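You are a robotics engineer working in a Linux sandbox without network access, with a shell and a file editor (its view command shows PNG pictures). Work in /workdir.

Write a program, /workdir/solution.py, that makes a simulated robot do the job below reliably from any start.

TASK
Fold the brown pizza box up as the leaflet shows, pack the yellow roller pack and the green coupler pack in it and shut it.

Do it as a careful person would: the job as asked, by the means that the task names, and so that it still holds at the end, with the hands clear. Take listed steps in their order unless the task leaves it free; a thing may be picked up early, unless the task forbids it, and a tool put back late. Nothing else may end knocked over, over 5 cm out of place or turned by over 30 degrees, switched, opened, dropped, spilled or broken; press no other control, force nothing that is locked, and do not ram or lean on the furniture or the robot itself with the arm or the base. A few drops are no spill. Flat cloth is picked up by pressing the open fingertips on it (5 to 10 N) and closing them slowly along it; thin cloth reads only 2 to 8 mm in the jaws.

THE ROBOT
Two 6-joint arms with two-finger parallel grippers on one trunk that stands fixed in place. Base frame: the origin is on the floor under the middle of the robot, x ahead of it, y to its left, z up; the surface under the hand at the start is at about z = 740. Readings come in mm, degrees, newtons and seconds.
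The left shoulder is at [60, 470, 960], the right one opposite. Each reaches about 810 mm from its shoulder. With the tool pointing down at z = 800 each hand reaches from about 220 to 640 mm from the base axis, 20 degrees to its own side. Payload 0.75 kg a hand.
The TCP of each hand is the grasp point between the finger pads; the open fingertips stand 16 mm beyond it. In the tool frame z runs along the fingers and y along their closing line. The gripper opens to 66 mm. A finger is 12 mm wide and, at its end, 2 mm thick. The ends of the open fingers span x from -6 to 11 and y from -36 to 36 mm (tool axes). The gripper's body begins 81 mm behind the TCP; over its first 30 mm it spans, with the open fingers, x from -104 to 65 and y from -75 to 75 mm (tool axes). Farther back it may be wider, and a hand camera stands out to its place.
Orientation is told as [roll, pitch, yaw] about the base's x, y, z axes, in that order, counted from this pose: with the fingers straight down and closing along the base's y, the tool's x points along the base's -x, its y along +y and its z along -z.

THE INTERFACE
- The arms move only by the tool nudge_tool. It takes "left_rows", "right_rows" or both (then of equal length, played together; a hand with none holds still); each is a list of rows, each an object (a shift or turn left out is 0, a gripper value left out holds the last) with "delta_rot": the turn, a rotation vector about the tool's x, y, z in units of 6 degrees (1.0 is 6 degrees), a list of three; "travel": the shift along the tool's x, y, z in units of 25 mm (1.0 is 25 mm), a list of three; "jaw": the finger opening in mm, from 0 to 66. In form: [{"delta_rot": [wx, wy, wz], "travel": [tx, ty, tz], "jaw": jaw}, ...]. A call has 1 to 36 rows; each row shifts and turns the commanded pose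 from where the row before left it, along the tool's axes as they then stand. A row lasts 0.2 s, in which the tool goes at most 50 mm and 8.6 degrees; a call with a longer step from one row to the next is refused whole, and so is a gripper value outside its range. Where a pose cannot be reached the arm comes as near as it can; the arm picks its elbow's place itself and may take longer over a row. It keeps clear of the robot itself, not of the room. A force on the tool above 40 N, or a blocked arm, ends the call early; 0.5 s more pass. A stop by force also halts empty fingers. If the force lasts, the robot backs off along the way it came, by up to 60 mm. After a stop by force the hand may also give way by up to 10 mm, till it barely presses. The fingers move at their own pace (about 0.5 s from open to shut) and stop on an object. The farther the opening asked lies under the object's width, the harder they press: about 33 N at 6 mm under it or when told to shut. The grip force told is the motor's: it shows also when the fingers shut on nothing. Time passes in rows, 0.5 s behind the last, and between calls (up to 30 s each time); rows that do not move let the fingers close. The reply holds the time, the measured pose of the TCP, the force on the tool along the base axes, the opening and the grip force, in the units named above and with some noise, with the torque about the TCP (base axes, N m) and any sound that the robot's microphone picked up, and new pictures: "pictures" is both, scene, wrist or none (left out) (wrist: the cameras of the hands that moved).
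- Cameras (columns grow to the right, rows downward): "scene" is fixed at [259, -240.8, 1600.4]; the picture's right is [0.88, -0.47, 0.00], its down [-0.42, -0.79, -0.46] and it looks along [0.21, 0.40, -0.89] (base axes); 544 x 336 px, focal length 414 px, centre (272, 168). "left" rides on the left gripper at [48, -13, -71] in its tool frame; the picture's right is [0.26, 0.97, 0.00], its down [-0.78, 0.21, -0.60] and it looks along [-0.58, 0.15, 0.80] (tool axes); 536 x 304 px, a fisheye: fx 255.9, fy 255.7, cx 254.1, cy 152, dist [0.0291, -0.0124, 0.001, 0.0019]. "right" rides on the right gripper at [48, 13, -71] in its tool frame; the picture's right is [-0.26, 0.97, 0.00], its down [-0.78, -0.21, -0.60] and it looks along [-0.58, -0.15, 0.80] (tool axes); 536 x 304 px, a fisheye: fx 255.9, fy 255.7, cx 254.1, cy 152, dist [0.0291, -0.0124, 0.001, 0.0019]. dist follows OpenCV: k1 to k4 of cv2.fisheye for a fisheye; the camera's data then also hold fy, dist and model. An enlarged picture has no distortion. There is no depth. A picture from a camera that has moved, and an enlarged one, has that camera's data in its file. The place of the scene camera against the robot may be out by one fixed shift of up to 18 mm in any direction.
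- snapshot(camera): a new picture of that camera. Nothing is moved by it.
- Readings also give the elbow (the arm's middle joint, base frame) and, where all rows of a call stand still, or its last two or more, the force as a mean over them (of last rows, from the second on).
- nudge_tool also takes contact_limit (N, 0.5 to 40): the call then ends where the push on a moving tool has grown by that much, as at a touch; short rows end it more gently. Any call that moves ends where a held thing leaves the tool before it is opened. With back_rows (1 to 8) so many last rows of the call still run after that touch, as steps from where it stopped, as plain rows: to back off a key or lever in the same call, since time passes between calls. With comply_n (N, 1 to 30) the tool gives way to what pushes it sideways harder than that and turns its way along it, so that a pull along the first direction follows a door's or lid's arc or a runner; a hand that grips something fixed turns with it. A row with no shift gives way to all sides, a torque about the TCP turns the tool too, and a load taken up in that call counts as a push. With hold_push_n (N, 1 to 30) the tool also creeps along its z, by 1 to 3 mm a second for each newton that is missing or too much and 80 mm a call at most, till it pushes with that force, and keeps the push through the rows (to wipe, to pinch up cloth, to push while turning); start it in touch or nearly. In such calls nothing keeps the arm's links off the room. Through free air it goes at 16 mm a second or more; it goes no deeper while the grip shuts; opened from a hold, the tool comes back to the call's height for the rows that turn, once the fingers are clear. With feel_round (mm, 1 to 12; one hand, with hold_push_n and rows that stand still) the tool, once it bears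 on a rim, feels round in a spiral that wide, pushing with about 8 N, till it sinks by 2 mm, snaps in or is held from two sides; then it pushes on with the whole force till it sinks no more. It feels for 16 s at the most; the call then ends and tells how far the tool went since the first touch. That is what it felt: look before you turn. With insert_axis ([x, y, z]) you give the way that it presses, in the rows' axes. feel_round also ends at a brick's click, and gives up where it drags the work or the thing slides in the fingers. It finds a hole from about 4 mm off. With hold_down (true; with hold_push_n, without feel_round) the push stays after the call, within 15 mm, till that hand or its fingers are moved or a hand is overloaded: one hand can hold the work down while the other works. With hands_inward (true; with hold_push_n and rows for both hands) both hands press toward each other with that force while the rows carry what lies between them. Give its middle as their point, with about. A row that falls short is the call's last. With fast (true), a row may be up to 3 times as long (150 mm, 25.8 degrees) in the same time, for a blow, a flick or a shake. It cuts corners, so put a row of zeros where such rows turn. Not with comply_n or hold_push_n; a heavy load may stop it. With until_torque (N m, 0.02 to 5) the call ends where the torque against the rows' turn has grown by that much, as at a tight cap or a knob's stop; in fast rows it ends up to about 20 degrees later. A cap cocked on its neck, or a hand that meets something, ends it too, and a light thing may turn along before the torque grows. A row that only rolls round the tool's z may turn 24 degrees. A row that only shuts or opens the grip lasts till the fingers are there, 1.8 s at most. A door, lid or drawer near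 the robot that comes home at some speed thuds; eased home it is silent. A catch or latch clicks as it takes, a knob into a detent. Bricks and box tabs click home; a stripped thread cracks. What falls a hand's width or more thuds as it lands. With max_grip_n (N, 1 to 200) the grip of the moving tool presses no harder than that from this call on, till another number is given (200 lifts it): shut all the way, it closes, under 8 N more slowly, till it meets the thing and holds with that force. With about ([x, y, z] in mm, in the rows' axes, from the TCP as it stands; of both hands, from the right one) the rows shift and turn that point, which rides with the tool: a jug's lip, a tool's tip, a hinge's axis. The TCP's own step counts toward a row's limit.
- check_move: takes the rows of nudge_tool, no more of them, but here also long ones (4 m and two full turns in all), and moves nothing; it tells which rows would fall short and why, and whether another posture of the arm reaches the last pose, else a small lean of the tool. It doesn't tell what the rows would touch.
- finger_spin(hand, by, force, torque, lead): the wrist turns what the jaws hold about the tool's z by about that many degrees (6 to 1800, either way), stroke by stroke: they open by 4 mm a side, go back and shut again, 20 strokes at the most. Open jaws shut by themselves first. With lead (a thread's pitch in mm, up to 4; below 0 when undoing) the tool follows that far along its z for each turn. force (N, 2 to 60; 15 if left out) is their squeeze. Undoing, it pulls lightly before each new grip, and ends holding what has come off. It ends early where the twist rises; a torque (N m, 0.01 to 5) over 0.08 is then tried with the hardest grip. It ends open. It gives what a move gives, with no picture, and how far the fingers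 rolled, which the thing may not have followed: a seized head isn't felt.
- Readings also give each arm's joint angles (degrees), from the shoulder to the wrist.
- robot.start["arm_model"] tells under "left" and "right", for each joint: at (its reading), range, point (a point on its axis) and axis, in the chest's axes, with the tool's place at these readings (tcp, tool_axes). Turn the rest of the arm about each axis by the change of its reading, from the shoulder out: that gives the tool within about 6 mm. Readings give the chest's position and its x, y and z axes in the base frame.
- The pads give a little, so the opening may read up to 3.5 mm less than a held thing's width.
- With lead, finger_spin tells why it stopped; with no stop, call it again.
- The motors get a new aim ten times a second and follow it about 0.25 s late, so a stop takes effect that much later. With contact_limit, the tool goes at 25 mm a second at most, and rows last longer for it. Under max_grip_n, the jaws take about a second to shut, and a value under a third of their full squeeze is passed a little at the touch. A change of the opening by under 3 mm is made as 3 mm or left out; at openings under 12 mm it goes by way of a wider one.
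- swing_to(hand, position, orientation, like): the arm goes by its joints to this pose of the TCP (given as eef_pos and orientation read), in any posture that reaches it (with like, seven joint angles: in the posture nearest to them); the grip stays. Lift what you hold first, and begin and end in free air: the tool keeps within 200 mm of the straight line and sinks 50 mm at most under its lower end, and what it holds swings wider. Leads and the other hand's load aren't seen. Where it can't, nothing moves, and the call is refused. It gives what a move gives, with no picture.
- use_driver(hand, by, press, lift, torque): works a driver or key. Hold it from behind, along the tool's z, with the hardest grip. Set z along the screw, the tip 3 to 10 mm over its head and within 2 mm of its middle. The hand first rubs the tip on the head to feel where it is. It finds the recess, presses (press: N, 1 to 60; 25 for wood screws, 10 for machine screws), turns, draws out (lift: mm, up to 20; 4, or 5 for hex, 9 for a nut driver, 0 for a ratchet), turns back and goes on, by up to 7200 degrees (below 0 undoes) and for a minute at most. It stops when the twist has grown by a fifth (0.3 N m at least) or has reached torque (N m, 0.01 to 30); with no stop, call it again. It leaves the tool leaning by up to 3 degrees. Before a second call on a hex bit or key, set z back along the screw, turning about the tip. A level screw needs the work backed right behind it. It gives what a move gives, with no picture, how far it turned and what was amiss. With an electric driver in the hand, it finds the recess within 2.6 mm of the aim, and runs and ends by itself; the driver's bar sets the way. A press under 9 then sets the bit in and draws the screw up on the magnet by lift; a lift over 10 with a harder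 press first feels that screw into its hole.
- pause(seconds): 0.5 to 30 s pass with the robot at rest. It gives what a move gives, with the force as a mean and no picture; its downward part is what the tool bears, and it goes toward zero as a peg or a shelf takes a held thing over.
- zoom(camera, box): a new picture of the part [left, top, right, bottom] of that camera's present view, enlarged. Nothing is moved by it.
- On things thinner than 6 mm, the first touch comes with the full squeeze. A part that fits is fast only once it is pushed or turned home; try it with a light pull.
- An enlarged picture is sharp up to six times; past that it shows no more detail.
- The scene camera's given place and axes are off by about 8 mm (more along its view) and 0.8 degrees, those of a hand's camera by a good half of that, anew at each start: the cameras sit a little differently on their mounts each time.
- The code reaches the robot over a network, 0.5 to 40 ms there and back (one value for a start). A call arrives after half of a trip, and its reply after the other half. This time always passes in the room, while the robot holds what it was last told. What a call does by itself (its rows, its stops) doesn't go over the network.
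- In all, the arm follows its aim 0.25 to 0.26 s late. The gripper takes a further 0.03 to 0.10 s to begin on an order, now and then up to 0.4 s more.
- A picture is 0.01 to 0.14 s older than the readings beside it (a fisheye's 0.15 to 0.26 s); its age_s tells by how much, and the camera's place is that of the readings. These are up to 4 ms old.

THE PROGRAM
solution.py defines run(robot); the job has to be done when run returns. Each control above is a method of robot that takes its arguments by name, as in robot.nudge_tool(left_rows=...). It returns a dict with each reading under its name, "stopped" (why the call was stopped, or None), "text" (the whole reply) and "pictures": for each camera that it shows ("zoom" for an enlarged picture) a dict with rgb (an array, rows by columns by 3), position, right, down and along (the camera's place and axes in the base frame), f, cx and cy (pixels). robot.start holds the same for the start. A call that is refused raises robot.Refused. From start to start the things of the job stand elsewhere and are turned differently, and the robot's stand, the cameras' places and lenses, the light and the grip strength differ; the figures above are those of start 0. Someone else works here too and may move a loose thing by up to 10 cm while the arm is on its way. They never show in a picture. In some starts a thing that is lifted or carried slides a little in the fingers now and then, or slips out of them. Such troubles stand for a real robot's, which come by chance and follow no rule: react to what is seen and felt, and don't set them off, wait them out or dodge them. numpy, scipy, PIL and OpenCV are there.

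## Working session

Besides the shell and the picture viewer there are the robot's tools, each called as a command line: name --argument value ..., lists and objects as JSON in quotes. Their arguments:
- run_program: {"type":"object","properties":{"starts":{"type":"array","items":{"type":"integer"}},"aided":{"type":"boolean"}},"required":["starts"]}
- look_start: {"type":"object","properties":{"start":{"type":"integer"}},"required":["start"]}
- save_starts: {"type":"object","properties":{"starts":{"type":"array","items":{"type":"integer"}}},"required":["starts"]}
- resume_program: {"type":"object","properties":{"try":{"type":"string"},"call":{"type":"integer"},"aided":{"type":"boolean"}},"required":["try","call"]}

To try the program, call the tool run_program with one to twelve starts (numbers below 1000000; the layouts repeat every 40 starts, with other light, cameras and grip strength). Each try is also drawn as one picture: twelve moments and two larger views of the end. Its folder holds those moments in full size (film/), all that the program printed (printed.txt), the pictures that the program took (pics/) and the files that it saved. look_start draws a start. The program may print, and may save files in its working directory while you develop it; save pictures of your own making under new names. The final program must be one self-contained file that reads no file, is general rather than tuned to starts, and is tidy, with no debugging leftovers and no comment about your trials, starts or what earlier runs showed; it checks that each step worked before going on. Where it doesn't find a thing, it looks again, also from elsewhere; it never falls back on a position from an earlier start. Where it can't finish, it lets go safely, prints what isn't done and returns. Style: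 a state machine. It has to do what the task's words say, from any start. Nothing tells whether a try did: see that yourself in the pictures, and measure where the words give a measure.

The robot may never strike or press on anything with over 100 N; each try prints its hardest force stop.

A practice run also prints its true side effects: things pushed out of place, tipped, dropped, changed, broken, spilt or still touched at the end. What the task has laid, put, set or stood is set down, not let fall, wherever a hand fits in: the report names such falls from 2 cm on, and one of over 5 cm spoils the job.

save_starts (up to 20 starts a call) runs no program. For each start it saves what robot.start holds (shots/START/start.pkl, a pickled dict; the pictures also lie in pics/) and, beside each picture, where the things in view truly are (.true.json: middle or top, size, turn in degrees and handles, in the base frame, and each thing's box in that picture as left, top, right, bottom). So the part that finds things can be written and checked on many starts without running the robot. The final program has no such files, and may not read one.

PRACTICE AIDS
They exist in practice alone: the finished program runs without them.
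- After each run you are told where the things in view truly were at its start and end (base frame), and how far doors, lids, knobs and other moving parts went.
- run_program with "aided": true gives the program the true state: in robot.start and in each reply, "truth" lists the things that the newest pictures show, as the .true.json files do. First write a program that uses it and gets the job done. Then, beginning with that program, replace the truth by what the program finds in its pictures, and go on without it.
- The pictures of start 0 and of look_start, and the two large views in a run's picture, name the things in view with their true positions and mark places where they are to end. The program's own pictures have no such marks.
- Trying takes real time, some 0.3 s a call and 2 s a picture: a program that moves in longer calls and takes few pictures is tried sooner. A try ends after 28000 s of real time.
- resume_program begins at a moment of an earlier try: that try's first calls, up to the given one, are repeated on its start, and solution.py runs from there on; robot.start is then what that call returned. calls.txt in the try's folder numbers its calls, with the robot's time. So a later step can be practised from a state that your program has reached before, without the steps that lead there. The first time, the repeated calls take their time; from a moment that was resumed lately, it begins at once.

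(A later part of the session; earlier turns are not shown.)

```bash
cd /workdir && ls && wc -l src/*.py && cat o1.txt | tail -60
```

```text
__pycache__
build.py
cal6.pkl
cal6b.pkl
dev.py
ed.py
fitlib.py
kin.py
lab.py
log.txt
main.py
mont.py
o1.txt
pics
rooms.pkl
runs
shots
solution.py
src
src_ctx8
src_ctx9
src_old
start0
steps.py
steps_old.py
t1.py
t10.py
t11.py
t12.py
t13.py
t14.py
t15.py
t16.py
t17.py
t18.py
t2.py
t3.py
t4.py
t5.py
t6.py
t7.py
t8.py
t9.py
util.py
view
    94 src/a_geom.py
   278 src/b_arm.py
   191 src/c_card.py
   269 src/d_see.py
   222 src/e_sight.py
   453 src/f_moves.py
    82 src/g_room.py
   153 src/h_plan.py
   340 src/i_hands.py
   147 src/j_job.py
  2229 total
6 [380 126  -5] slide(366,126,0) FW:l11 (390,108,36) NW:r18 NFE:r7 (378,36,-27) FFE:r4 NBE:l14 (378,54,0) FBE:l12 front:r2 front:r17 back:l6 NWg:l2 (378,54,36) FWg:l6 (378,18,0) NWg:l0 FWg:l0 back:l3 flap:l4 y:r17 g:r20 back:l21  38
0 [465 232  10] slide(354,216,0) FW:l19 XXX While raising the side walls and their ears: the hands cannot reach it 3
```

```bash
cd /workdir && cat src/a_geom.py src/b_arm.py
```

```text
"""Fold a pizza box from its flat blank, pack two packs in it and shut the lid.

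Units are mm, degrees and newtons; poses are 4 x 4 matrices. The box frame lies on the table under the
middle of the box's floor, with x toward the far side wall and y toward the lid.
"""
from collections import Counter
from contextlib import suppress
from functools import cached_property
from itertools import product

import cv2
import numpy as np
from scipy.optimize import least_squares
from scipy.spatial import ConvexHull
from scipy.spatial.transform import Rotation

RAD = np.pi / 180
TABLE = 740.0
X, Y, Z = np.eye(3)


class Failure(Exception):
    """Something that ends an attempt at a step."""


# ---------------------------------------------------------------- geometry

def sin(angle):
    return np.sin(angle * RAD)


def cos(angle):
    return np.cos(angle * RAD)


def unit(v):
    return v / (np.linalg.norm(v, axis=-1, keepdims=True) + 1e-12)


def shift(x=0.0, y=0.0, z=0.0):
    pose = np.eye(4)
    pose[:3, 3] = x, y, z
    return pose


def turn(axis, angle):
    """Rotation about a unit axis through the origin."""
    x, y, z = axis
    cross = np.array([[0, -z, y], [z, 0, -x], [-y, x, 0]])
    pose = np.eye(4)
    pose[:3, :3] += sin(angle) * cross + (1 - cos(angle)) * cross @ cross
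    return pose


def twist(v):
    """Pose from a shift and a rotation vector."""
    return shift(*v[:3]) @ turn(unit(v[3:]), np.linalg.norm(v[3:]))


def untwist(pose):
    return np.r_[pose[:3, 3], Rotation.from_matrix(pose[:3, :3]).as_rotvec() / RAD]


def invert(pose):
    return np.linalg.inv(pose)


def apply(pose, points):
    return np.asarray(points, float) @ pose[:3, :3].T + pose[:3, 3]


def blend(a, b, share):
    return a @ twist(share * untwist(invert(a) @ b))


def steps(a, b, size):
    """Values from a to b, both included, at most size apart."""
    return np.linspace(a, b, 1 + max(1, int(np.ceil(abs(b - a) / size))))


def block(xs, ys, zs):
    return np.array(list(product(xs, ys, zs)), float)


def frame_at(x, y, yaw, z=TABLE):
    return shift(x, y, z) @ turn(Z, yaw)


DOWN = np.diag([-1.0, 1.0, -1.0, 1.0])


def leaning(toward, lean, yaw):
    """A tool that points down, yawed, with its top leant toward a compass direction."""
    return turn((-sin(toward), cos(toward), 0), lean) @ turn(Z, yaw) @ DOWN


# ---------------------------------------------------------------- arms

UPPER_ARM = np.array([59.55, 0.0, 300.0])
FOREARM, HAND = 300.0, 199.7
FLANGE = turn(Y, 90)
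LOWEST = np.array([-170, -95, 26, -165, 18, -168])
HIGHEST = np.array([170, 67, 162, 165, 120, 168])
EASY_LOW = np.array([-170, -60, 52, -120, 33, -145])
EASY_HIGH = np.array([170, 60, 140, 120, 105, 145])
STIFFNESS = np.array([130, 265, 227, 30, 37, 10]) * RAD * 1000    # N mm for a degree
PLAY = np.array([0.04, 0.18, 0.1, 0.06, 0.05, 0.03])              # how far a link trails its motor
OPEN = 66.0
TIP_X, TIP_Z, TIP_HALF = 4.2, 16.0, 5.8                           # the fingers' ends in the tool frame


def stretch(q):
    """How far out the wrist is from the shoulder, in metres."""
    return 0.306 * sin(q[1] + 11.2) + 0.3 * sin(q[1] + q[2])


def friction(q):
    """How far each moving joint trails its command."""
    return np.array([0.14, 0.38 + 0.95 * stretch(q), 0.36, 0.21, 0.2, 0.13])


def sag(q):
    return np.array([0, 0.15 + 2.15 * stretch(q), 0.42, 0, 0, 0])


def tip(y=0.0):
    """The middle of a finger's end, y from the tool's axis."""
    return np.array([TIP_X, y, TIP_Z])


def tool_at(point, attitude, y=0.0):
    """The tool pose with this attitude that puts tip(y) at a point."""
    return shift(*point) @ attitude @ shift(*-tip(y))


class Arm:
    """One arm, moved in true joint angles: its calibration, sag, friction and load are fed forward."""

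    def __init__(self, link, name):
        self.link, self.name = link, name
        self.side = 1 if name == "right" else -1
        self.shoulder = np.array([60.0, -470.0 * self.side, 960.0])
        self.offset = np.zeros(6)       # true joint angles less the readings
        self.camera = invert(self.reading()) @ View(link.state["pictures"][name]).told
        self.mount = np.zeros(6)        # twist of the camera from that told place
        self.blind = None               # pixels of the camera that the open fingers hide
        self.trim = np.zeros(6)
        self.drag = np.zeros(6)         # sense of each joint's last motion
        self.load = np.zeros(6)
        self.jaw = OPEN
        self.rest = None                # where the hand waits, and looks at the work from
        self.command, self.known = self.reading(), False        # the commanded pose, and whether it is sure
        self.aim = self.inverse(self.command)

    def chain(self, q):
        """The frames of the six joints and of the tool."""
        s = self.side
        frames = [shift(*self.shoulder) @ turn(Z, s * q[0])]
        for step in (turn(Y, q[1]), shift(*UPPER_ARM) @ turn(Y, q[2] - 90), shift(FOREARM) @ turn(X, s * q[3]),
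                     turn(Y, q[4]), turn(X, s * q[5]), shift(HAND) @ FLANGE):
            frames.append(frames[-1] @ step)
        return frames

    def forward(self, q):
        return self.chain(q)[-1]

    def inverse(self, poses):
        """Joint angles for one or many tool poses; not a number beyond the arm's length."""
        wrist = poses[..., :3, 3] - HAND * poses[..., :3, 2] - self.shoulder
        upper, span = np.linalg.norm(UPPER_ARM), np.linalg.norm(wrist, axis=-1)
        span = np.where((span < upper + FOREARM) & (span > 50), span, np.nan)
        crook = np.arctan2(UPPER_ARM[0], UPPER_ARM[2]) / RAD
        rise = np.arccos((upper ** 2 + span ** 2 - FOREARM ** 2) / (2 * upper * span)) / RAD
        bend = np.arccos((upper ** 2 + FOREARM ** 2 - span ** 2) / (2 * upper * FOREARM)) / RAD
        waist = np.arctan2(wrist[..., 1], wrist[..., 0]) / RAD
        lift = np.arccos(wrist[..., 2] / span) / RAD - rise - crook
        elbow = 180 - bend + crook
        pitch = lift + elbow - 90
        along = np.stack([cos(waist) * cos(pitch), sin(waist) * cos(pitch), -sin(pitch)], axis=-1)
        across = np.stack([-sin(waist), cos(waist), 0 * waist], axis=-1)
        m = np.stack([along, across, np.cross(along, across)], axis=-2) @ poses[..., :3, :3]
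        return np.stack([self.side * waist, lift, elbow, self.side * np.arctan2(m[..., 1, 2], -m[..., 2, 2]) / RAD,
                         np.arccos(np.clip(m[..., 0, 2], -1, 1)) / RAD,
                         self.side * np.arctan2(m[..., 0, 1], -m[..., 0, 0]) / RAD], axis=-1)

    def strain(self, poses):
        """How awkward each series of tool poses is; infinite where the arm cannot go through it."""
        q = self.inverse(poses) - self.offset
        possible = ((q > LOWEST) & (q < HIGHEST)).all(axis=(-2, -1))
        possible &= (abs(np.diff(q, axis=-2)) < 60).all(axis=(-2, -1))
        excess = np.maximum(0, np.maximum(EASY_LOW - q, q - EASY_HIGH)).sum(axis=-1).max(axis=-1)
        return np.where(possible, excess, np.inf)

    def torques(self, q, wrench):
        """Joint torques for a force and a moment about the TCP."""
        frames = self.chain(q)
        axes = np.array([f[:3, k] for f, k in zip(frames, (2, 1, 1, 0, 1, 0))])
        axes[[0, 3, 5]] *= self.side
        levers = frames[-1][:3, 3] - np.array([f[:3, 3] for f in frames[:6]])
        return np.cross(axes, levers) @ wrench[:3] + axes @ wrench[3:]

    def lag(self, at=0.0):
        """From where tip(at) is to where it is aimed."""
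        return apply(self.goal(), tip(at)) - apply(self.pose(), tip(at))

    def softness(self, at=0.0):
        """The matrix that takes a force at tip(at) to how far it gives way."""
        lever = self.goal()[:3, :3] @ tip(at)
        torques = np.array([self.torques(self.aim, np.r_[axis, np.cross(lever, axis)]) for axis in (X, Y, Z)])
        return torques / STIFFNESS @ torques.T * RAD

    def reading(self):
        roll, pitch, yaw = self.link.state[self.name + "_orientation"]
        return shift(*self.link.state[self.name + "_eef_pos"]) @ turn(Z, yaw) @ turn(Y, pitch) @ turn(X, roll) @ DOWN

    def joints(self):
        """The true joint angles, from the readings."""
        read = self.inverse(self.reading())
        effort = (self.inverse(self.command) - read + sag(read)) / friction(read)
        return read + self.offset - PLAY * np.clip(effort, -1, 1)

    def pose(self):
        return self.forward(self.joints())

    def eye(self, pose):
        return pose @ self.camera @ twist(self.mount)

    def goal(self):
        return self.forward(self.aim)

    def gap(self):
        return self.link.state[self.name + "_finger_gap"]

    def resting(self):
        return np.linalg.norm((self.goal() - self.rest)[:3, 3]) < 25

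    def limbs(self):
        """Points along the arm and the hand, each with how thick they are there."""
        frames = self.chain(self.joints())
        joints, half = [frame[:3, 3] for frame in frames], self.gap() / 2
        hand = [((-85, 0, -115), (45, 0, -85), 32), ((0, -30, -105), (0, 30, -105), 40), ((0, 0, -110), (0, 0, -220), 45)]
        hand += [((4, s * (half + 2), 10), (0, s * (half + 20), -75), 20) for s in (-1, 1)]
        parts = [(a, b, 48) for a, b in zip(joints[1:4], joints[2:5])]
        parts += [(*apply(frames[-1], ends), radius) for *ends, radius in hand]
        return np.vstack([np.c_[np.linspace(a, b, 10), np.full(10, radius)] for a, b, radius in parts])

    def force(self):
        return np.array(self.link.state[self.name + "_contact_force"])

    def anchor(self, pose):
        """Swing to a pose as it is read, which makes the commanded pose known."""
        angles = Rotation.from_matrix((pose @ DOWN)[:3, :3]).as_euler("xyz", degrees=True)
        self.link.call("swing_to", hand=self.name, position=pose[:3, 3].tolist(), orientation=angles.tolist(),
                       like=list(self.link.state[self.name + "_joint angles"]))
        self.command, self.trim, self.drag, self.load = pose, np.zeros(6), np.zeros(6), np.zeros(6)
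        self.aim, self.known = self.joints(), True

    def send(self, targets, **options):
        """Command a list of (joint readings, opening), a row each; steps too long for a row are split."""
        rows, poses, pose = [], [], self.command
        for q, jaw in targets:
            start, end = pose, self.forward(q)
            step = untwist(invert(start) @ end)
            count = int(max(np.linalg.norm(step[:3]) / 48, np.linalg.norm(step[3:]) / 8.4)) + 1
            for k in range(1, count + 1):
                before, pose = pose, blend(start, end, k / count)
                step = untwist(invert(before) @ pose)
                rows.append({"travel": (step[:3] / 25).tolist(), "delta_rot": (step[3:] / 6).tolist(),
                             "jaw": float(np.clip(jaw, 0, OPEN))})
                poses.append(pose)
        for first in range(0, len(rows), 36):
            reply = self.link.call("nudge_tool", **{self.name + "_rows": rows[first:first + 36]}, **options)
            self.command, self.jaw = poses[first:first + 36][-1], rows[first:first + 36][-1]["jaw"]
            if reply["stopped"]:
                read = self.inverse(self.reading())
                self.command = self.forward(read - 0.85 * sag(read))
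                self.aim, self.load, self.known = self.joints(), np.zeros(6), False
                raise Failure(f"the {self.name} hand was stopped: {reply['stopped']}")

    def feed(self, q):
        yielding = (friction(q) + PLAY) * self.drag + self.torques(q, self.load) / STIFFNESS
        return q - self.offset + self.trim - sag(q) + yielding

    def follow(self, path, push=(0, 0, 0), at=0.0, rest=0, **options):
        """Play a list of (true joint angles, opening), pushing at tip(at) with one force, or one for each."""
        if not np.isfinite([q for q, _ in path]).all():
            raise Failure(f"the {self.name} hand cannot reach far enough")
        targets, start = [], self.load
        for k, ((q, jaw), force) in enumerate(zip(path, np.broadcast_to(push, (len(path), 3)))):
            motion = q - self.aim
            if abs(motion).max() > 1e-3:
                self.drag = np.tanh(motion / max(0.02, 0.06 * abs(motion).max()))
            wrench = np.r_[force, np.cross(self.forward(q)[:3, :3] @ tip(at), force)]
            self.load = start + (wrench - start) * min(1.0, (k + 1) / min(2, len(path)))
            self.aim = q
            targets.append((self.feed(q), jaw))
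        self.send(targets + targets[-1:] * rest, **options)

    def move(self, way, mm=10.0, degrees=4.0, push=(0, 0, 0), **options):
        """Go along straight lines through poses, or (pose, opening) pairs, so far in a row."""
        way = way if isinstance(way, list) else [way]
        path, forces, pose, jaw = [], [], self.goal(), self.jaw
        for item, force in zip(way, np.broadcast_to(push, (len(way), 3))):
            end, end_jaw = item if isinstance(item, tuple) else (item, jaw)
            step = untwist(invert(pose) @ end)
            count = int(max(np.linalg.norm(step[:3]) / mm, np.linalg.norm(step[3:]) / degrees) - 1e-3) + 1
            for share in np.arange(1, count + 1) / count:
                path.append((self.inverse(blend(pose, end, share)), jaw + share * (end_jaw - jaw)))
                forces.append(force)
            pose, jaw = end, end_jaw
        self.follow(path, forces, **options)

    def grip(self, jaw, rows=3, **options):
        self.send([(self.inverse(self.command), jaw)] * rows, **options)

    def settle(self, tolerance=1.0, tries=2):
        """Trim away what is left between the aim and the measured pose, in free air."""
        for _ in range(tries):
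            error = self.aim - self.joints()
            miss = untwist(invert(self.pose()) @ self.goal())
            if np.linalg.norm(miss[:3]) < tolerance and np.linalg.norm(miss[3:]) < 0.4 * tolerance:
                return
            sense = np.where(abs(error) > 0.06, np.sign(error), self.drag)
            onward = sense * self.drag > 0.5
            self.trim += np.where(onward | (abs(self.drag) < 0.5), 0.8, 0.5) * error
            self.drag = np.where(onward, sense, 0.8 * sense)
            self.send([(self.feed(self.aim), self.jaw)])

    def raised(self, q, height):
        """The joints with the tool lifted to a height over the table, drawn in where the arm is too short."""
        pose = self.forward(q)
        if pose[2, 3] >= TABLE + height:
            return q
        pose[2, 3] = TABLE + height
        while not self.inverse(pose)[2] > 24:
            pose[:2, 3] += 3 * unit(self.shoulder[:2] - pose[:2, 3])
        return self.inverse(pose)

    def route(self, start, end, height):
        """Joint angles for each row of a way up to a height, across by the joints and down."""
        up, over = self.raised(start, height), self.raised(end, height)
        path = []
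        for a, b, floor in ((start, up, 0), (up, over, height), (over, end, 0)):
            first, last = self.forward(a), self.forward(b)
            count = int(np.ceil(max(abs(b - a).max() / 7.5, np.linalg.norm((last - first)[:3, 3]) / 30) - 1e-3))
            for share in np.arange(1, count + 1) / max(count, 1):
                path.append(self.raised(a + share * (b - a), floor) if floor else self.inverse(blend(first, last, share)))
        return path or [end]

    def travel(self, path, jaw=OPEN):
        self.trim = 0.5 * self.trim
        self.follow([(q, jaw) for q in path], rest=1)

    def go(self, pose, height):
        self.travel(self.route(self.aim, self.inverse(pose), height))


class Link:
    """The robot's controls and its latest readings."""

    def __init__(self, robot):
        self.robot, self.state, self.clicks = robot, robot.start, 0

    def call(self, control, **arguments):
        try:
            reply = getattr(self.robot, control)(**arguments)
        except self.robot.Refused as refusal:
            raise Failure(f"{control} was refused: {refusal}") from refusal
        self.clicks += reply["text"].count("click")
        if "left_eef_pos" in reply:
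            self.state = reply
        return reply
```

```bash
cd /workdir && cat src/c_card.py src/d_see.py
```

```text
# ---------------------------------------------------------------- the blank

CARD = 3.0
SIDE, FRONT, EAR, WING, LID, FLAP = 91.5, 81.6, 78.15, 86.9, 134.7, 288.0     # creases, from the floor's middle
TOP, INNER, INNER_EDGE = 134.6, 141.3, 193.0
WALL, EAR_LENGTH, WING_WIDTH, FLAP_LENGTH = 53.4, 60.3, 45.4, 45.6
CREASE_MOMENT = 220.0       # N mm, about what a long crease takes once it yields
SIDES = (("far", 1), ("near", -1))


def mirrored(half):
    return half + [(-x, y) for x, y in reversed(half)]


def blank():
    """name: (parent, the crease's outward direction, its distance, the outline as it lies flat)."""
    panels = {
        "floor": (None, None, 0, mirrored([(SIDE, -FRONT), (SIDE, FRONT)])),
        "front": ("floor", -Y, FRONT, mirrored([(92.7, -FRONT), (92.7, -TOP)])),
        "top": ("front", -Y, TOP, mirrored([(89.2, -TOP), (88.9, -INNER)])),
        "inner": ("top", -Y, INNER, mirrored([(88.9, -INNER), (86.1, -193), (68, -193), (66, -195.9),
                                              (34.5, -195.9), (32.5, -193)])),
        "back": ("floor", Y, FRONT, mirrored([(92.7, FRONT), (92.7, LID)])),
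        "lid": ("back", Y, LID, mirrored([(87.4, LID), (87.4, FLAP)])),
        "flap": ("lid", Y, FLAP, mirrored([(82.7, FLAP), (70.7, 333.6)])),
    }
    wall = [(SIDE, -EAR), (144.9, -EAR), (144.9, EAR), (SIDE, EAR)]
    ear = [(94.7, EAR), (142.9, EAR), (143, 118.3), (132.9, 138.5), (94.7, 138.5)]
    wing = [(WING, 141.1), (96.3, 143.3), (105.7, 149.6), (114.9, 159.8), (123.7, 173.7), (132.4, 191),
            (132.3, 264.4), (WING, 282.2)]
    for side, s in SIDES:
        panels[side + " wall"] = ("floor", s * X, SIDE, [(s * x, y) for x, y in wall])
        panels[side + " wing"] = ("lid", s * X, WING, [(s * x, y) for x, y in wing])
        for end, e in (("front", -1), ("back", 1)):
            panels[f"{side} {end} ear"] = (side + " wall", e * Y, EAR, [(s * x, e * y) for x, y in ear])
    return panels


PANELS = blank()
CREASES = list(PANELS)[1:]
OUTLINES = [np.array(panel[3], np.float32) for panel in PANELS.values()]


def rim_samples():
    """Points along the panels' outlines: the panel's number, the point and the outward direction."""
    owners, points, outward = [], [], []
    for number, outline in enumerate(OUTLINES):
        sense = np.sign(cv2.contourArea(outline, oriented=True))
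        for a, b in zip(outline, np.roll(outline, -1, axis=0)):
            length = np.linalg.norm(b - a)
            count = int((length - 2) / 6)
            for k in range(count):
                owners.append(number)
                points.append([*(a + unit(b - a) * (2 + (k + 0.5) / count * (length - 4))), 0])
                outward.append(sense * np.cross([*unit(b - a), 0], Z))
    return np.array(owners), np.array(points), np.array(outward)


def fine_outline(outline):
    """An outline with corners every 20 mm, so that it stays true in a fisheye."""
    pairs = zip(outline, np.roll(outline, -1, axis=0))
    points = np.vstack([np.linspace(a, b, int(np.linalg.norm(b - a) / 20) + 1, endpoint=False) for a, b in pairs])
    return np.c_[points, np.zeros(len(points))]


def panel_mask(outline):
    """A panel drawn at two pixels a millimetre, with the origin at pixel (400, 400)."""
    return cv2.fillPoly(np.zeros((1100, 800), np.uint8), [np.round(outline * 2 + 400).astype(np.int32)], 1) > 0


def face_samples(number):
    """Points all over a panel, its rim included."""
    grid = np.mgrid[-144:145:9, -198:340:9, 0:1].reshape(3, -1).T
    inside = PANEL_MASKS[number][grid[:, 1] * 2 + 400, grid[:, 0] * 2 + 400]
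    return np.vstack([grid[inside], RIM_POINT[RIM_OWNER == number], FINE_OUTLINES[number]])


RIM_OWNER, RIM_POINT, RIM_OUTWARD = rim_samples()
FINE_OUTLINES = [fine_outline(outline) for outline in OUTLINES]
PANEL_MASKS = [panel_mask(outline) for outline in OUTLINES]
FACES = {name: face_samples(number) for number, name in enumerate(PANELS)}
FACE_OWNER = np.repeat(list(FACES), [len(face) for face in FACES.values()])


class Box:
    """Where the blank lies and how far each crease is folded."""

    NAMES = ["x", "y", "yaw"] + CREASES

    def __init__(self, values=None):
        self.values = np.zeros(len(self.NAMES)) if values is None else np.array(values, float)
        self.place = self.values[:3]

    def __getitem__(self, name):
        return self.values[self.NAMES.index(name)]

    def placed(self, x, y, yaw):
        return Box([x, y, yaw, *self.values[3:]])

    def folded(self, angles):
        return Box([angles.get(name, value) for name, value in zip(self.NAMES, self.values)])

    def frame(self):
        return frame_at(*self.place)

    def slope(self):
        """How far the lid is turned from lying open."""
        return self["back"] + self["lid"]

    def distance(self, other):
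        """How far the floor's corners are from those of another box, at the most."""
        corners = FINE_OUTLINES[0]
        return np.linalg.norm(apply(self.frame(), corners) - apply(other.frame(), corners), axis=1).max()

    @cached_property
    def local(self):
        """For each panel, the pose in the box frame that takes its flat outline to the middle of its thickness."""
        poses = {"floor": shift(z=CARD / 2)}
        for name, angle in zip(CREASES, self.values[3:]):
            parent, outward, distance, _ = PANELS[name]
            fold = turn((outward[1], -outward[0], 0), angle)
            fold[:3, 3] = distance * (outward - fold[:3, :3] @ outward)
            poses[name] = poses[parent] @ fold
        return poses

    @cached_property
    def cloud(self):
        """Points all over the card, in the box frame."""
        return np.vstack([apply(self.local[name], face) for name, face in FACES.items()])

    @cached_property
    def skeleton(self):
        """Points along the panels' outlines, in the box frame."""
        return np.vstack([apply(pose, outline) for pose, outline in zip(self.local.values(), FINE_OUTLINES)])

    def panels(self):
        return self.frame() @ np.array(list(self.local.values()))

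    def outlines(self):
        return [apply(pose, outline) for pose, outline in zip(self.panels(), FINE_OUTLINES)]

    def rim(self, eye):
        """The rim samples on the faces that are turned toward an eye, and their outward directions."""
        poses = self.panels()
        facing = np.sign(np.einsum("ij,ij->i", eye - poses[:, :3, 3], poses[:, :3, 2]))
        local = RIM_POINT + np.outer(facing[RIM_OWNER], Z * CARD / 2)
        turns = poses[RIM_OWNER, :3, :3]
        return (np.einsum("nij,nj->ni", turns, local) + poses[RIM_OWNER, :3, 3],
                np.einsum("nij,nj->ni", turns, RIM_OUTWARD))

    def first_hit(self, eye, points):
        """How far behind each point the ray from an eye first meets another panel than the point's own."""
        length = np.linalg.norm(points - eye, axis=1)
        nearest = np.full(len(points), np.inf)
        for number, (pose, mask) in enumerate(zip(self.panels(), PANEL_MASKS)):
            start = apply(invert(pose), eye)
            rays = (points - eye) @ pose[:3, :3]
            share = (np.sign(start[2]) * CARD / 2 - start[2]) / (rays[:, 2] + 1e-9)
            cell = np.clip((start[:2] + share[:, None] * rays[:, :2]) * 2 + 400.5, 0, [799, 1099]).astype(int)
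            hit = mask[cell[:, 1], cell[:, 0]] & (share > 0) & (RIM_OWNER != number)
            nearest[hit] = np.minimum(nearest[hit], (share[hit] - 1) * length[hit])
        return nearest


# ---------------------------------------------------------------- the packs

class Pack:
    """A pack's place (x, y, yaw and the height of its underside); its frame has x along its length."""

    SIZES = {"yellow roller pack": (70.0, 46.0, 17.0), "green coupler pack": (62.0, 50.0, 16.0)}
    BERTHS = {"yellow roller pack": (-33.0, 8.0), "green coupler pack": (31.0, 8.0)}      # in the box frame

    def __init__(self, name, place):
        self.name, self.place = name, np.array(place, float)
        self.length, self.width, self.height = self.SIZES[name]

    def frame(self):
        return frame_at(*self.place)

    def corners(self):
        return apply(self.frame(), block((-0.5, 0.5), (-0.5, 0.5), (0, 1)) * self.SIZES[self.name])

    def outlines(self):
        return [self.corners()[face] for face in ([1, 3, 7, 5], [0, 1, 3, 2], [4, 5, 7, 6], [0, 1, 5, 4], [2, 3, 7, 6])]

    def lies_in(self, box):
        """Whether the pack is on the box's floor, clear of where the lid's wings and flap come down."""
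        x, y, z = apply(invert(box.frame()), self.corners()).T
        return abs(x).max() < 78 and y.min() > -60 and y.max() < 80 and z.max() < 44


# ---------------------------------------------------------------- pictures

def sample(image, pixels):
    """Bilinear samples of an image; zero outside it."""
    grid = (pixels.reshape(-1, pixels.shape[-2], 2) - 0.5).astype(np.float32)
    return cv2.remap(image, grid, None, cv2.INTER_LINEAR).reshape(pixels.shape[:-1] + image.shape[2:])


def steepest_fall(image, pixels, normals, reach, usable=None):
    """For each pixel, where along its normal the image falls most steeply, and by how much."""
    offsets = np.arange(-reach - 1, reach + 1.01, 0.5)
    line = pixels[:, None] + offsets[None, :, None] * normals[:, None]
    along = normals[:, None, ::-1] * [1, -1]
    profile = sum(sample(image, line + k * along) for k in (-1, 0, 1)) / 3
    fall = profile[:, :-2] - profile[:, 2:]
    if usable is not None:
        good = sample(usable, line) > 0.99
        fall = fall * (good[:, :-2] & good[:, 2:] & good[:, [len(offsets) // 2]])
    best = np.clip(fall.argmax(axis=1), 1, fall.shape[1] - 2)
    a, b, c = (fall[np.arange(len(best)), best + k] for k in (-1, 0, 1))
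    peak = offsets[best + 1] + 0.5 * np.clip(0.5 * (a - c) / np.minimum(a - 2 * b + c, -1e-6), -1, 1)
    return pixels + peak[:, None] * normals, np.where((a > 0) & (c > 0), b, 0)


class View:
    """A picture, the pose of its camera (right, down, along) and how far that pose is trusted."""

    def __init__(self, picture, blind=None, doubt=(1.0, 0.2)):
        self.rgb = picture["rgb"].astype(np.float32)
        self.lens = {key: picture[key] for key in ("f", "fy", "cx", "cy", "dist") if key in picture}
        self.told = shift(*picture["position"])
        self.told[:3, :3] = Rotation.from_matrix(np.c_[picture["right"], picture["down"], picture["along"]]).as_matrix()
        self.pose = self.told
        self.doubt = np.repeat(doubt, 3)
        self.brightness = cv2.GaussianBlur(self.rgb.max(axis=2), (0, 0), 0.7)
        self.warmth = cv2.GaussianBlur(self.rgb[..., 0] - self.rgb[..., 2], (0, 0), 0.7)
        self.usable = np.ones_like(self.warmth) if blind is None else 1 - blind.astype(np.float32)
        self.evidence = self.rim_usable = self.contrast = self.grey = None

    def project(self, points, pose=None):
        x, y, z = np.moveaxis(apply(invert(self.pose if pose is None else pose), points), -1, 0)
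        lens = self.lens
        if "dist" in lens:
            radius = np.hypot(x, y) + 1e-9
            angle = np.minimum(np.arctan2(radius, z), 1.5)
            scale = angle * (1 + sum(k * angle ** (2 * n + 2) for n, k in enumerate(lens["dist"]))) / radius
        else:
            scale = 1 / np.maximum(z, 1.0)
        return np.stack([lens["cx"] + lens["f"] * scale * x, lens["cy"] + lens.get("fy", lens["f"]) * scale * y], -1)

    def rays(self, stride):
        """The directions in which the middles of square patches of an undistorted picture look."""
        v, u = (np.indices(np.array(self.warmth.shape) // stride) + 0.5) * stride
        lens = self.lens
        return unit(np.dstack([u - lens["cx"], v - lens["cy"], np.full(u.shape, lens["f"])]) @ self.pose[:3, :3].T)

    def normals(self, points, along, outward, pose=None):
        """The pixels of points on an edge, and the edge's outward normals there."""
        pixels = self.project(points, pose)
        normals = unit(self.project(points + 0.1 * along, pose) - pixels)[:, ::-1] * [1, -1]
        sense = np.sum(normals * (self.project(points + 0.1 * outward, pose) - pixels), axis=1, keepdims=True)
        return pixels, normals * np.sign(sense)

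    def draw(self, outlines, pose=None):
        mask = np.zeros(self.warmth.shape, np.uint8)
        corners = np.round(np.clip(self.project(np.vstack(outlines), pose) - 0.5, -2000, 2000) * 16).astype(np.int32)
        for polygon in np.split(corners, np.cumsum([len(outline) for outline in outlines])[:-1]):
            cv2.fillPoly(mask, [polygon], 1, shift=4)
        return mask

    def classify(self, card=None):
        """Rate each pixel from 1 (brown card) to -1 (table); dark grey things, as the arms, rate 0."""
        colour = self.warmth / (self.brightness + 8)
        lit = (self.usable > 0) & (self.brightness > 0.35 * np.percentile(self.brightness, 90))
        near = np.ones_like(lit) if card is None else cv2.dilate(card, np.ones((61, 61), np.uint8)) > 0
        if (lit & near).sum() < 2000:
            near = np.ones_like(lit)
        values = colour[lit & near]
        low, high = np.percentile(values, [8, 92])
        for _ in range(4):
            split = (low + high) / 2
            low, high = np.median(values[values <= split]), np.median(values[values >= split])
        high = max(high, low + 0.2)
        rating = np.clip((colour - (low + high) / 2) / (0.3 * (high - low)), -1, 1)
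        table = np.percentile(self.brightness[lit & near & (rating < 0)], 70)
        trust = np.clip((self.brightness / table - np.where(rating > 0, 0.12, 0.55)) / 0.15, 0, 1)
        coloured = self.rgb[..., 1] > 1.15 * self.rgb[..., 0] + 25
        self.evidence = (rating * trust * self.usable * ~coloured).astype(np.float32)
        dark = ((rating < 0) & (self.brightness < 0.4 * table)).astype(np.uint8)
        robot = cv2.dilate(cv2.morphologyEx(dark, cv2.MORPH_OPEN, np.ones((5, 5), np.uint8)), np.ones((7, 7), np.uint8))
        self.rim_usable = self.usable * (1 - robot)
        self.contrast = (high - low) * table
        self.grey = np.median(self.rgb[lit & near & (rating < -0.5)], axis=0)

    def pick_out(self, name, grey):
        """Rate each pixel from 1 (a pack's colour) to -1, given the table's colour; glare and deep shade rate 0."""
        colour = cv2.GaussianBlur(self.rgb, (0, 0), 0.8) / grey
        red, green, blue = np.moveaxis(colour / (colour.max(axis=2, keepdims=True) + 0.02), 2, 0)
        if name.startswith("yellow"):
            rating = np.minimum((np.minimum(red, 1.15 * green) - blue - 0.6) / 0.08, (green - 0.55) / 0.08)
        else:
            rating = (green - np.maximum(red, blue) - 0.13) / 0.06
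        plain = (self.rgb.min(axis=2) > 170) & (self.brightness > 235) | (colour.max(axis=2) < 0.3)
        self.evidence = np.float32(np.clip(rating, np.where(plain, 0, -1), 1) * self.usable)

    def overlap(self, outlines, pose=None):
        return float(self.evidence.ravel() @ self.draw(outlines, pose).ravel())

    def find_rim(self, box, pose, reach):
        """Match the box's visible rim samples with edges: their numbers, the edge pixels, normals and weights."""
        eye = pose[:3, 3]
        points, outward = box.rim(eye)
        along = np.cross(outward, box.panels()[RIM_OWNER, :3, 2])
        away = unit(np.cross(along, points - eye))
        steep = np.sum(away * outward, axis=1)
        behind = box.first_hit(eye, points + 3.5 * away * np.sign(steep)[:, None])
        clear = (box.first_hit(eye, points) > -2) & (behind > 12) & (abs(steep) > 0.15)
        numbers = np.flatnonzero(clear)
        if not len(numbers):
            return numbers, np.zeros((0, 2)), np.zeros((0, 2)), np.zeros(0)
        pixels, normals = self.normals(points[numbers], along[numbers], outward[numbers], pose)
        edges, fall = steepest_fall(self.warmth, pixels, normals, reach, self.rim_usable)
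        found = fall > 0.08 * self.contrast
        weights = np.where(np.isinf(behind[numbers]), 1.0, 0.5)
        return numbers[found], edges[found], normals[found], weights[found]


def descend(score, spreads, rounds=3):
    """Maximise a score from zero by searching each value in turn, over ever finer grids."""
    values, active = np.zeros(len(spreads)), np.flatnonzero(spreads)
    for fineness in 0.5 ** np.arange(rounds):
        for k in active:
            trials = [values + np.eye(len(values))[k] * step * spreads[k] * fineness
                      for step in (0, -0.4, 0.4, -0.8, 0.8, -1.2, 1.2, -1.8, 1.8, -2.4, 2.4)]
            values = max(trials, key=score)
    return values


def refine(box, spreads, views, start, reaches):
    """Fit the box and small twists of the cameras to the edges in the views.

    The unknowns are the box's values and six for each view; spreads and the views' doubts are their priors.
    Returns the unknowns, their information matrix and the share of the rim samples that fit.
    """
    prior = np.concatenate([spreads] + [view.doubt for view in views])
    active, count = np.flatnonzero(prior), len(spreads)

    def state(x):
        poses = [view.pose @ twist(x[count + 6 * k:count + 6 * k + 6]) for k, view in enumerate(views)]
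        return Box(box.values + x[:count]), poses

    def misses(x, matches):
        moved, poses = state(x)
        return np.concatenate([np.sum((view.project(moved.rim(pose[:3, 3])[0][numbers], pose) - edges) * normals, 1)
                               for view, pose, (numbers, edges, normals, _) in zip(views, poses, matches)])

    x = start.copy()
    for reach in reaches:
        moved, poses = state(x)
        matches = [view.find_rim(moved, pose, reach) for view, pose in zip(views, poses)]
        weights = np.concatenate([match[3] for match in matches])
        miss = misses(x, matches)
        slopes = np.array([(misses(x + np.eye(len(x))[k] * 0.01, matches) - miss) / 0.01 for k in active]).T
        step = np.zeros(len(active))
        for _ in range(4):
            trust = weights / (1 + ((miss + slopes @ step) / (reach / 4)) ** 2) / 0.7 ** 2
            information = (slopes.T * trust) @ slopes + np.diag(prior[active] ** -2.0)
            step = -np.linalg.solve(information, (slopes.T * trust) @ miss + x[active] / prior[active] ** 2)
        x[active] += step
    return x, information, int(np.sum(abs(miss + slopes @ step) < 0.8))


def locate_camera(view, box, search):
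    """The pose of a view's camera against the flat blank, its information matrix and the edges that fit."""
    outlines = box.outlines()
    view.classify(view.draw(outlines))

    def score(turns):
        return view.overlap(outlines, view.pose @ twist(np.r_[0, 0, 0, turns]))

    span = np.linspace(-search, search, 11)
    coarse = max((np.array([a, b, 0.0]) for a in span for b in span), key=score)
    turns = coarse + descend(lambda v: score(coarse + v), search * np.array([0.12, 0.12, 0.2]))
    fixed = np.zeros(len(box.values))
    x, information, fitting = refine(box, fixed, [view], np.r_[fixed, 0, 0, 0, turns], (14, 11, 8, 6, 4, 2.5, 2))
    return view.pose @ twist(x[-6:]), information, fitting


def finger_edges(gap):
    """The outlines of the fingers' ends as a hand camera sees them: points, directions along and outward."""
    rows = []
    for s in (-1, 1):
        y = s * (gap / 2 + 0.6)
        far, near = np.array([-0.333, s * 0.086, -1]), np.array([0.22, s * 0.377, -1])
        rows += [([TIP_X - TIP_HALF, y, TIP_Z] + d * far, far, (-1, -s, 0)) for d in np.arange(2, 40, 3)]
        rows += [([TIP_X + TIP_HALF, y, TIP_Z] + d * near, near, (1, 0.2 * s, 0.3)) for d in np.arange(2, 26, 2)]
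        rows += [((TIP_X + x, y, TIP_Z), X, (0, -s, 0.3)) for x in np.linspace(-4, 4, 6)]
    return [np.array(column, float) for column in zip(*rows)]


def match_fingers(view, brightness, told, gap):
    """Find the open fingers in a hand camera that is told to sit at a pose in the tool frame.

    Returns the camera's twist from there, and a function that gives the misses in pixels for any twist.
    """
    points, along, outward = finger_edges(gap)
    dark = -cv2.GaussianBlur(np.minimum(brightness, 110), (0, 0), 1.5)
    _, normals = view.normals(points, along, outward, told)
    shifts = np.mgrid[-16:16.1:1.5, -16:16.1:1.5, -20:20.1:2.5].reshape(3, -1).T
    pixels = view.project(points - shifts[:, None], told)
    score = (sample(dark, pixels - 3 * normals) - sample(dark, pixels + 3 * normals)).sum(axis=1)
    mount = np.r_[shifts[score.argmax()] @ told[:3, :3], 0, 0, 0]
    for reach in (5, 3, 2):
        pixels, normals = view.normals(points, along, outward, told @ twist(mount))
        edges, fall = steepest_fall(-brightness, pixels, normals, reach)

        def misses(v):
            return np.sum((view.project(points, told @ twist(v)) - edges) * normals, axis=1)[fall > 6]

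        mount = least_squares(lambda v: np.r_[misses(v) / 0.3, v[:3] / 8, v[3:] / 0.4], mount, loss="cauchy").x
    return mount, misses


def hidden_by_fingers(brightness):
    """The pixels of a hand camera that are dark in every picture: the fingers and the lens's rim."""
    dark = (brightness < 0.5 * np.median(brightness[:80])).astype(np.uint8)
    dark = cv2.morphologyEx(dark, cv2.MORPH_CLOSE, np.ones((25, 25), np.uint8))
    return cv2.dilate(dark, np.ones((7, 7), np.uint8)) > 0


def find_shape(views, shapes, middle, height, reach, cell, size):
    """The best of some shapes, each a list of outlines around a middle, over all shifts up to some size.

    Returns its number, its shift and a score, for which a view that shows the shape whole gives up to 1.
    """
    span = np.arange(-reach - size * cell / 2, reach + size * cell / 2 + 1, cell)
    plane = np.stack([*np.meshgrid(middle[0] + span, middle[1] + span), np.full((len(span),) * 2, height)], axis=-1)
    seen, best = [sample(view.evidence, view.project(plane)) for view in views], (-np.inf,)
    for number, outlines in enumerate(shapes):
        scores = 0
        for view, evidence in zip(views, seen):
            eye, shape = view.pose[:3, 3], np.zeros((size, size), np.uint8)
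            for outline in outlines:
                shadow = eye + (outline - eye) * (height - eye[2]) / (outline[:, 2:] - eye[2])
                cv2.fillPoly(shape, [np.round((shadow[:, :2] - middle) / cell + size / 2).astype(np.int32)], 1)
            template = np.float32(3.0 * shape - 2.0 * cv2.dilate(shape, np.ones((9, 9), np.uint8)))
            scores = scores + cv2.matchTemplate(evidence, template, cv2.TM_CCORR) / max(1.0, abs(template).sum())
        _, score, _, cells = cv2.minMaxLoc(scores)
        best = max(best, (score, number, cells))
    return best[1], cell * np.array(best[2]) - reach, best[0]


def find_box(views, box, reach, turns):
    """The box's place in some views, from its shape, and the score for it."""
    for view in views:
        view.classify(view.draw(box.outlines()) if reach < 200 else None)
    yaws = box["yaw"] + np.arange(-turns, turns + 0.1, 2)
    shapes = [box.placed(*box.place[:2], yaw).outlines() for yaw in yaws]
    number, moved, score = find_shape(views, shapes, box.place[:2], TABLE + CARD, reach, 5.0, 170)
    return box.placed(*box.place[:2] + moved, yaws[number]), score


def find_pack(views, name, middle, reach):
    """A pack's place in some views that have it picked out, and the score for it."""
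    packs = [Pack(name, (*middle, yaw, TABLE + 6)) for yaw in range(-90, 90, 10)]
    number, moved, score = find_shape(views, [pack.outlines() for pack in packs], middle, TABLE + 20, reach, 2.0, 70)
    return Pack(name, packs[number].place + (*moved, 0, 0)), score
```

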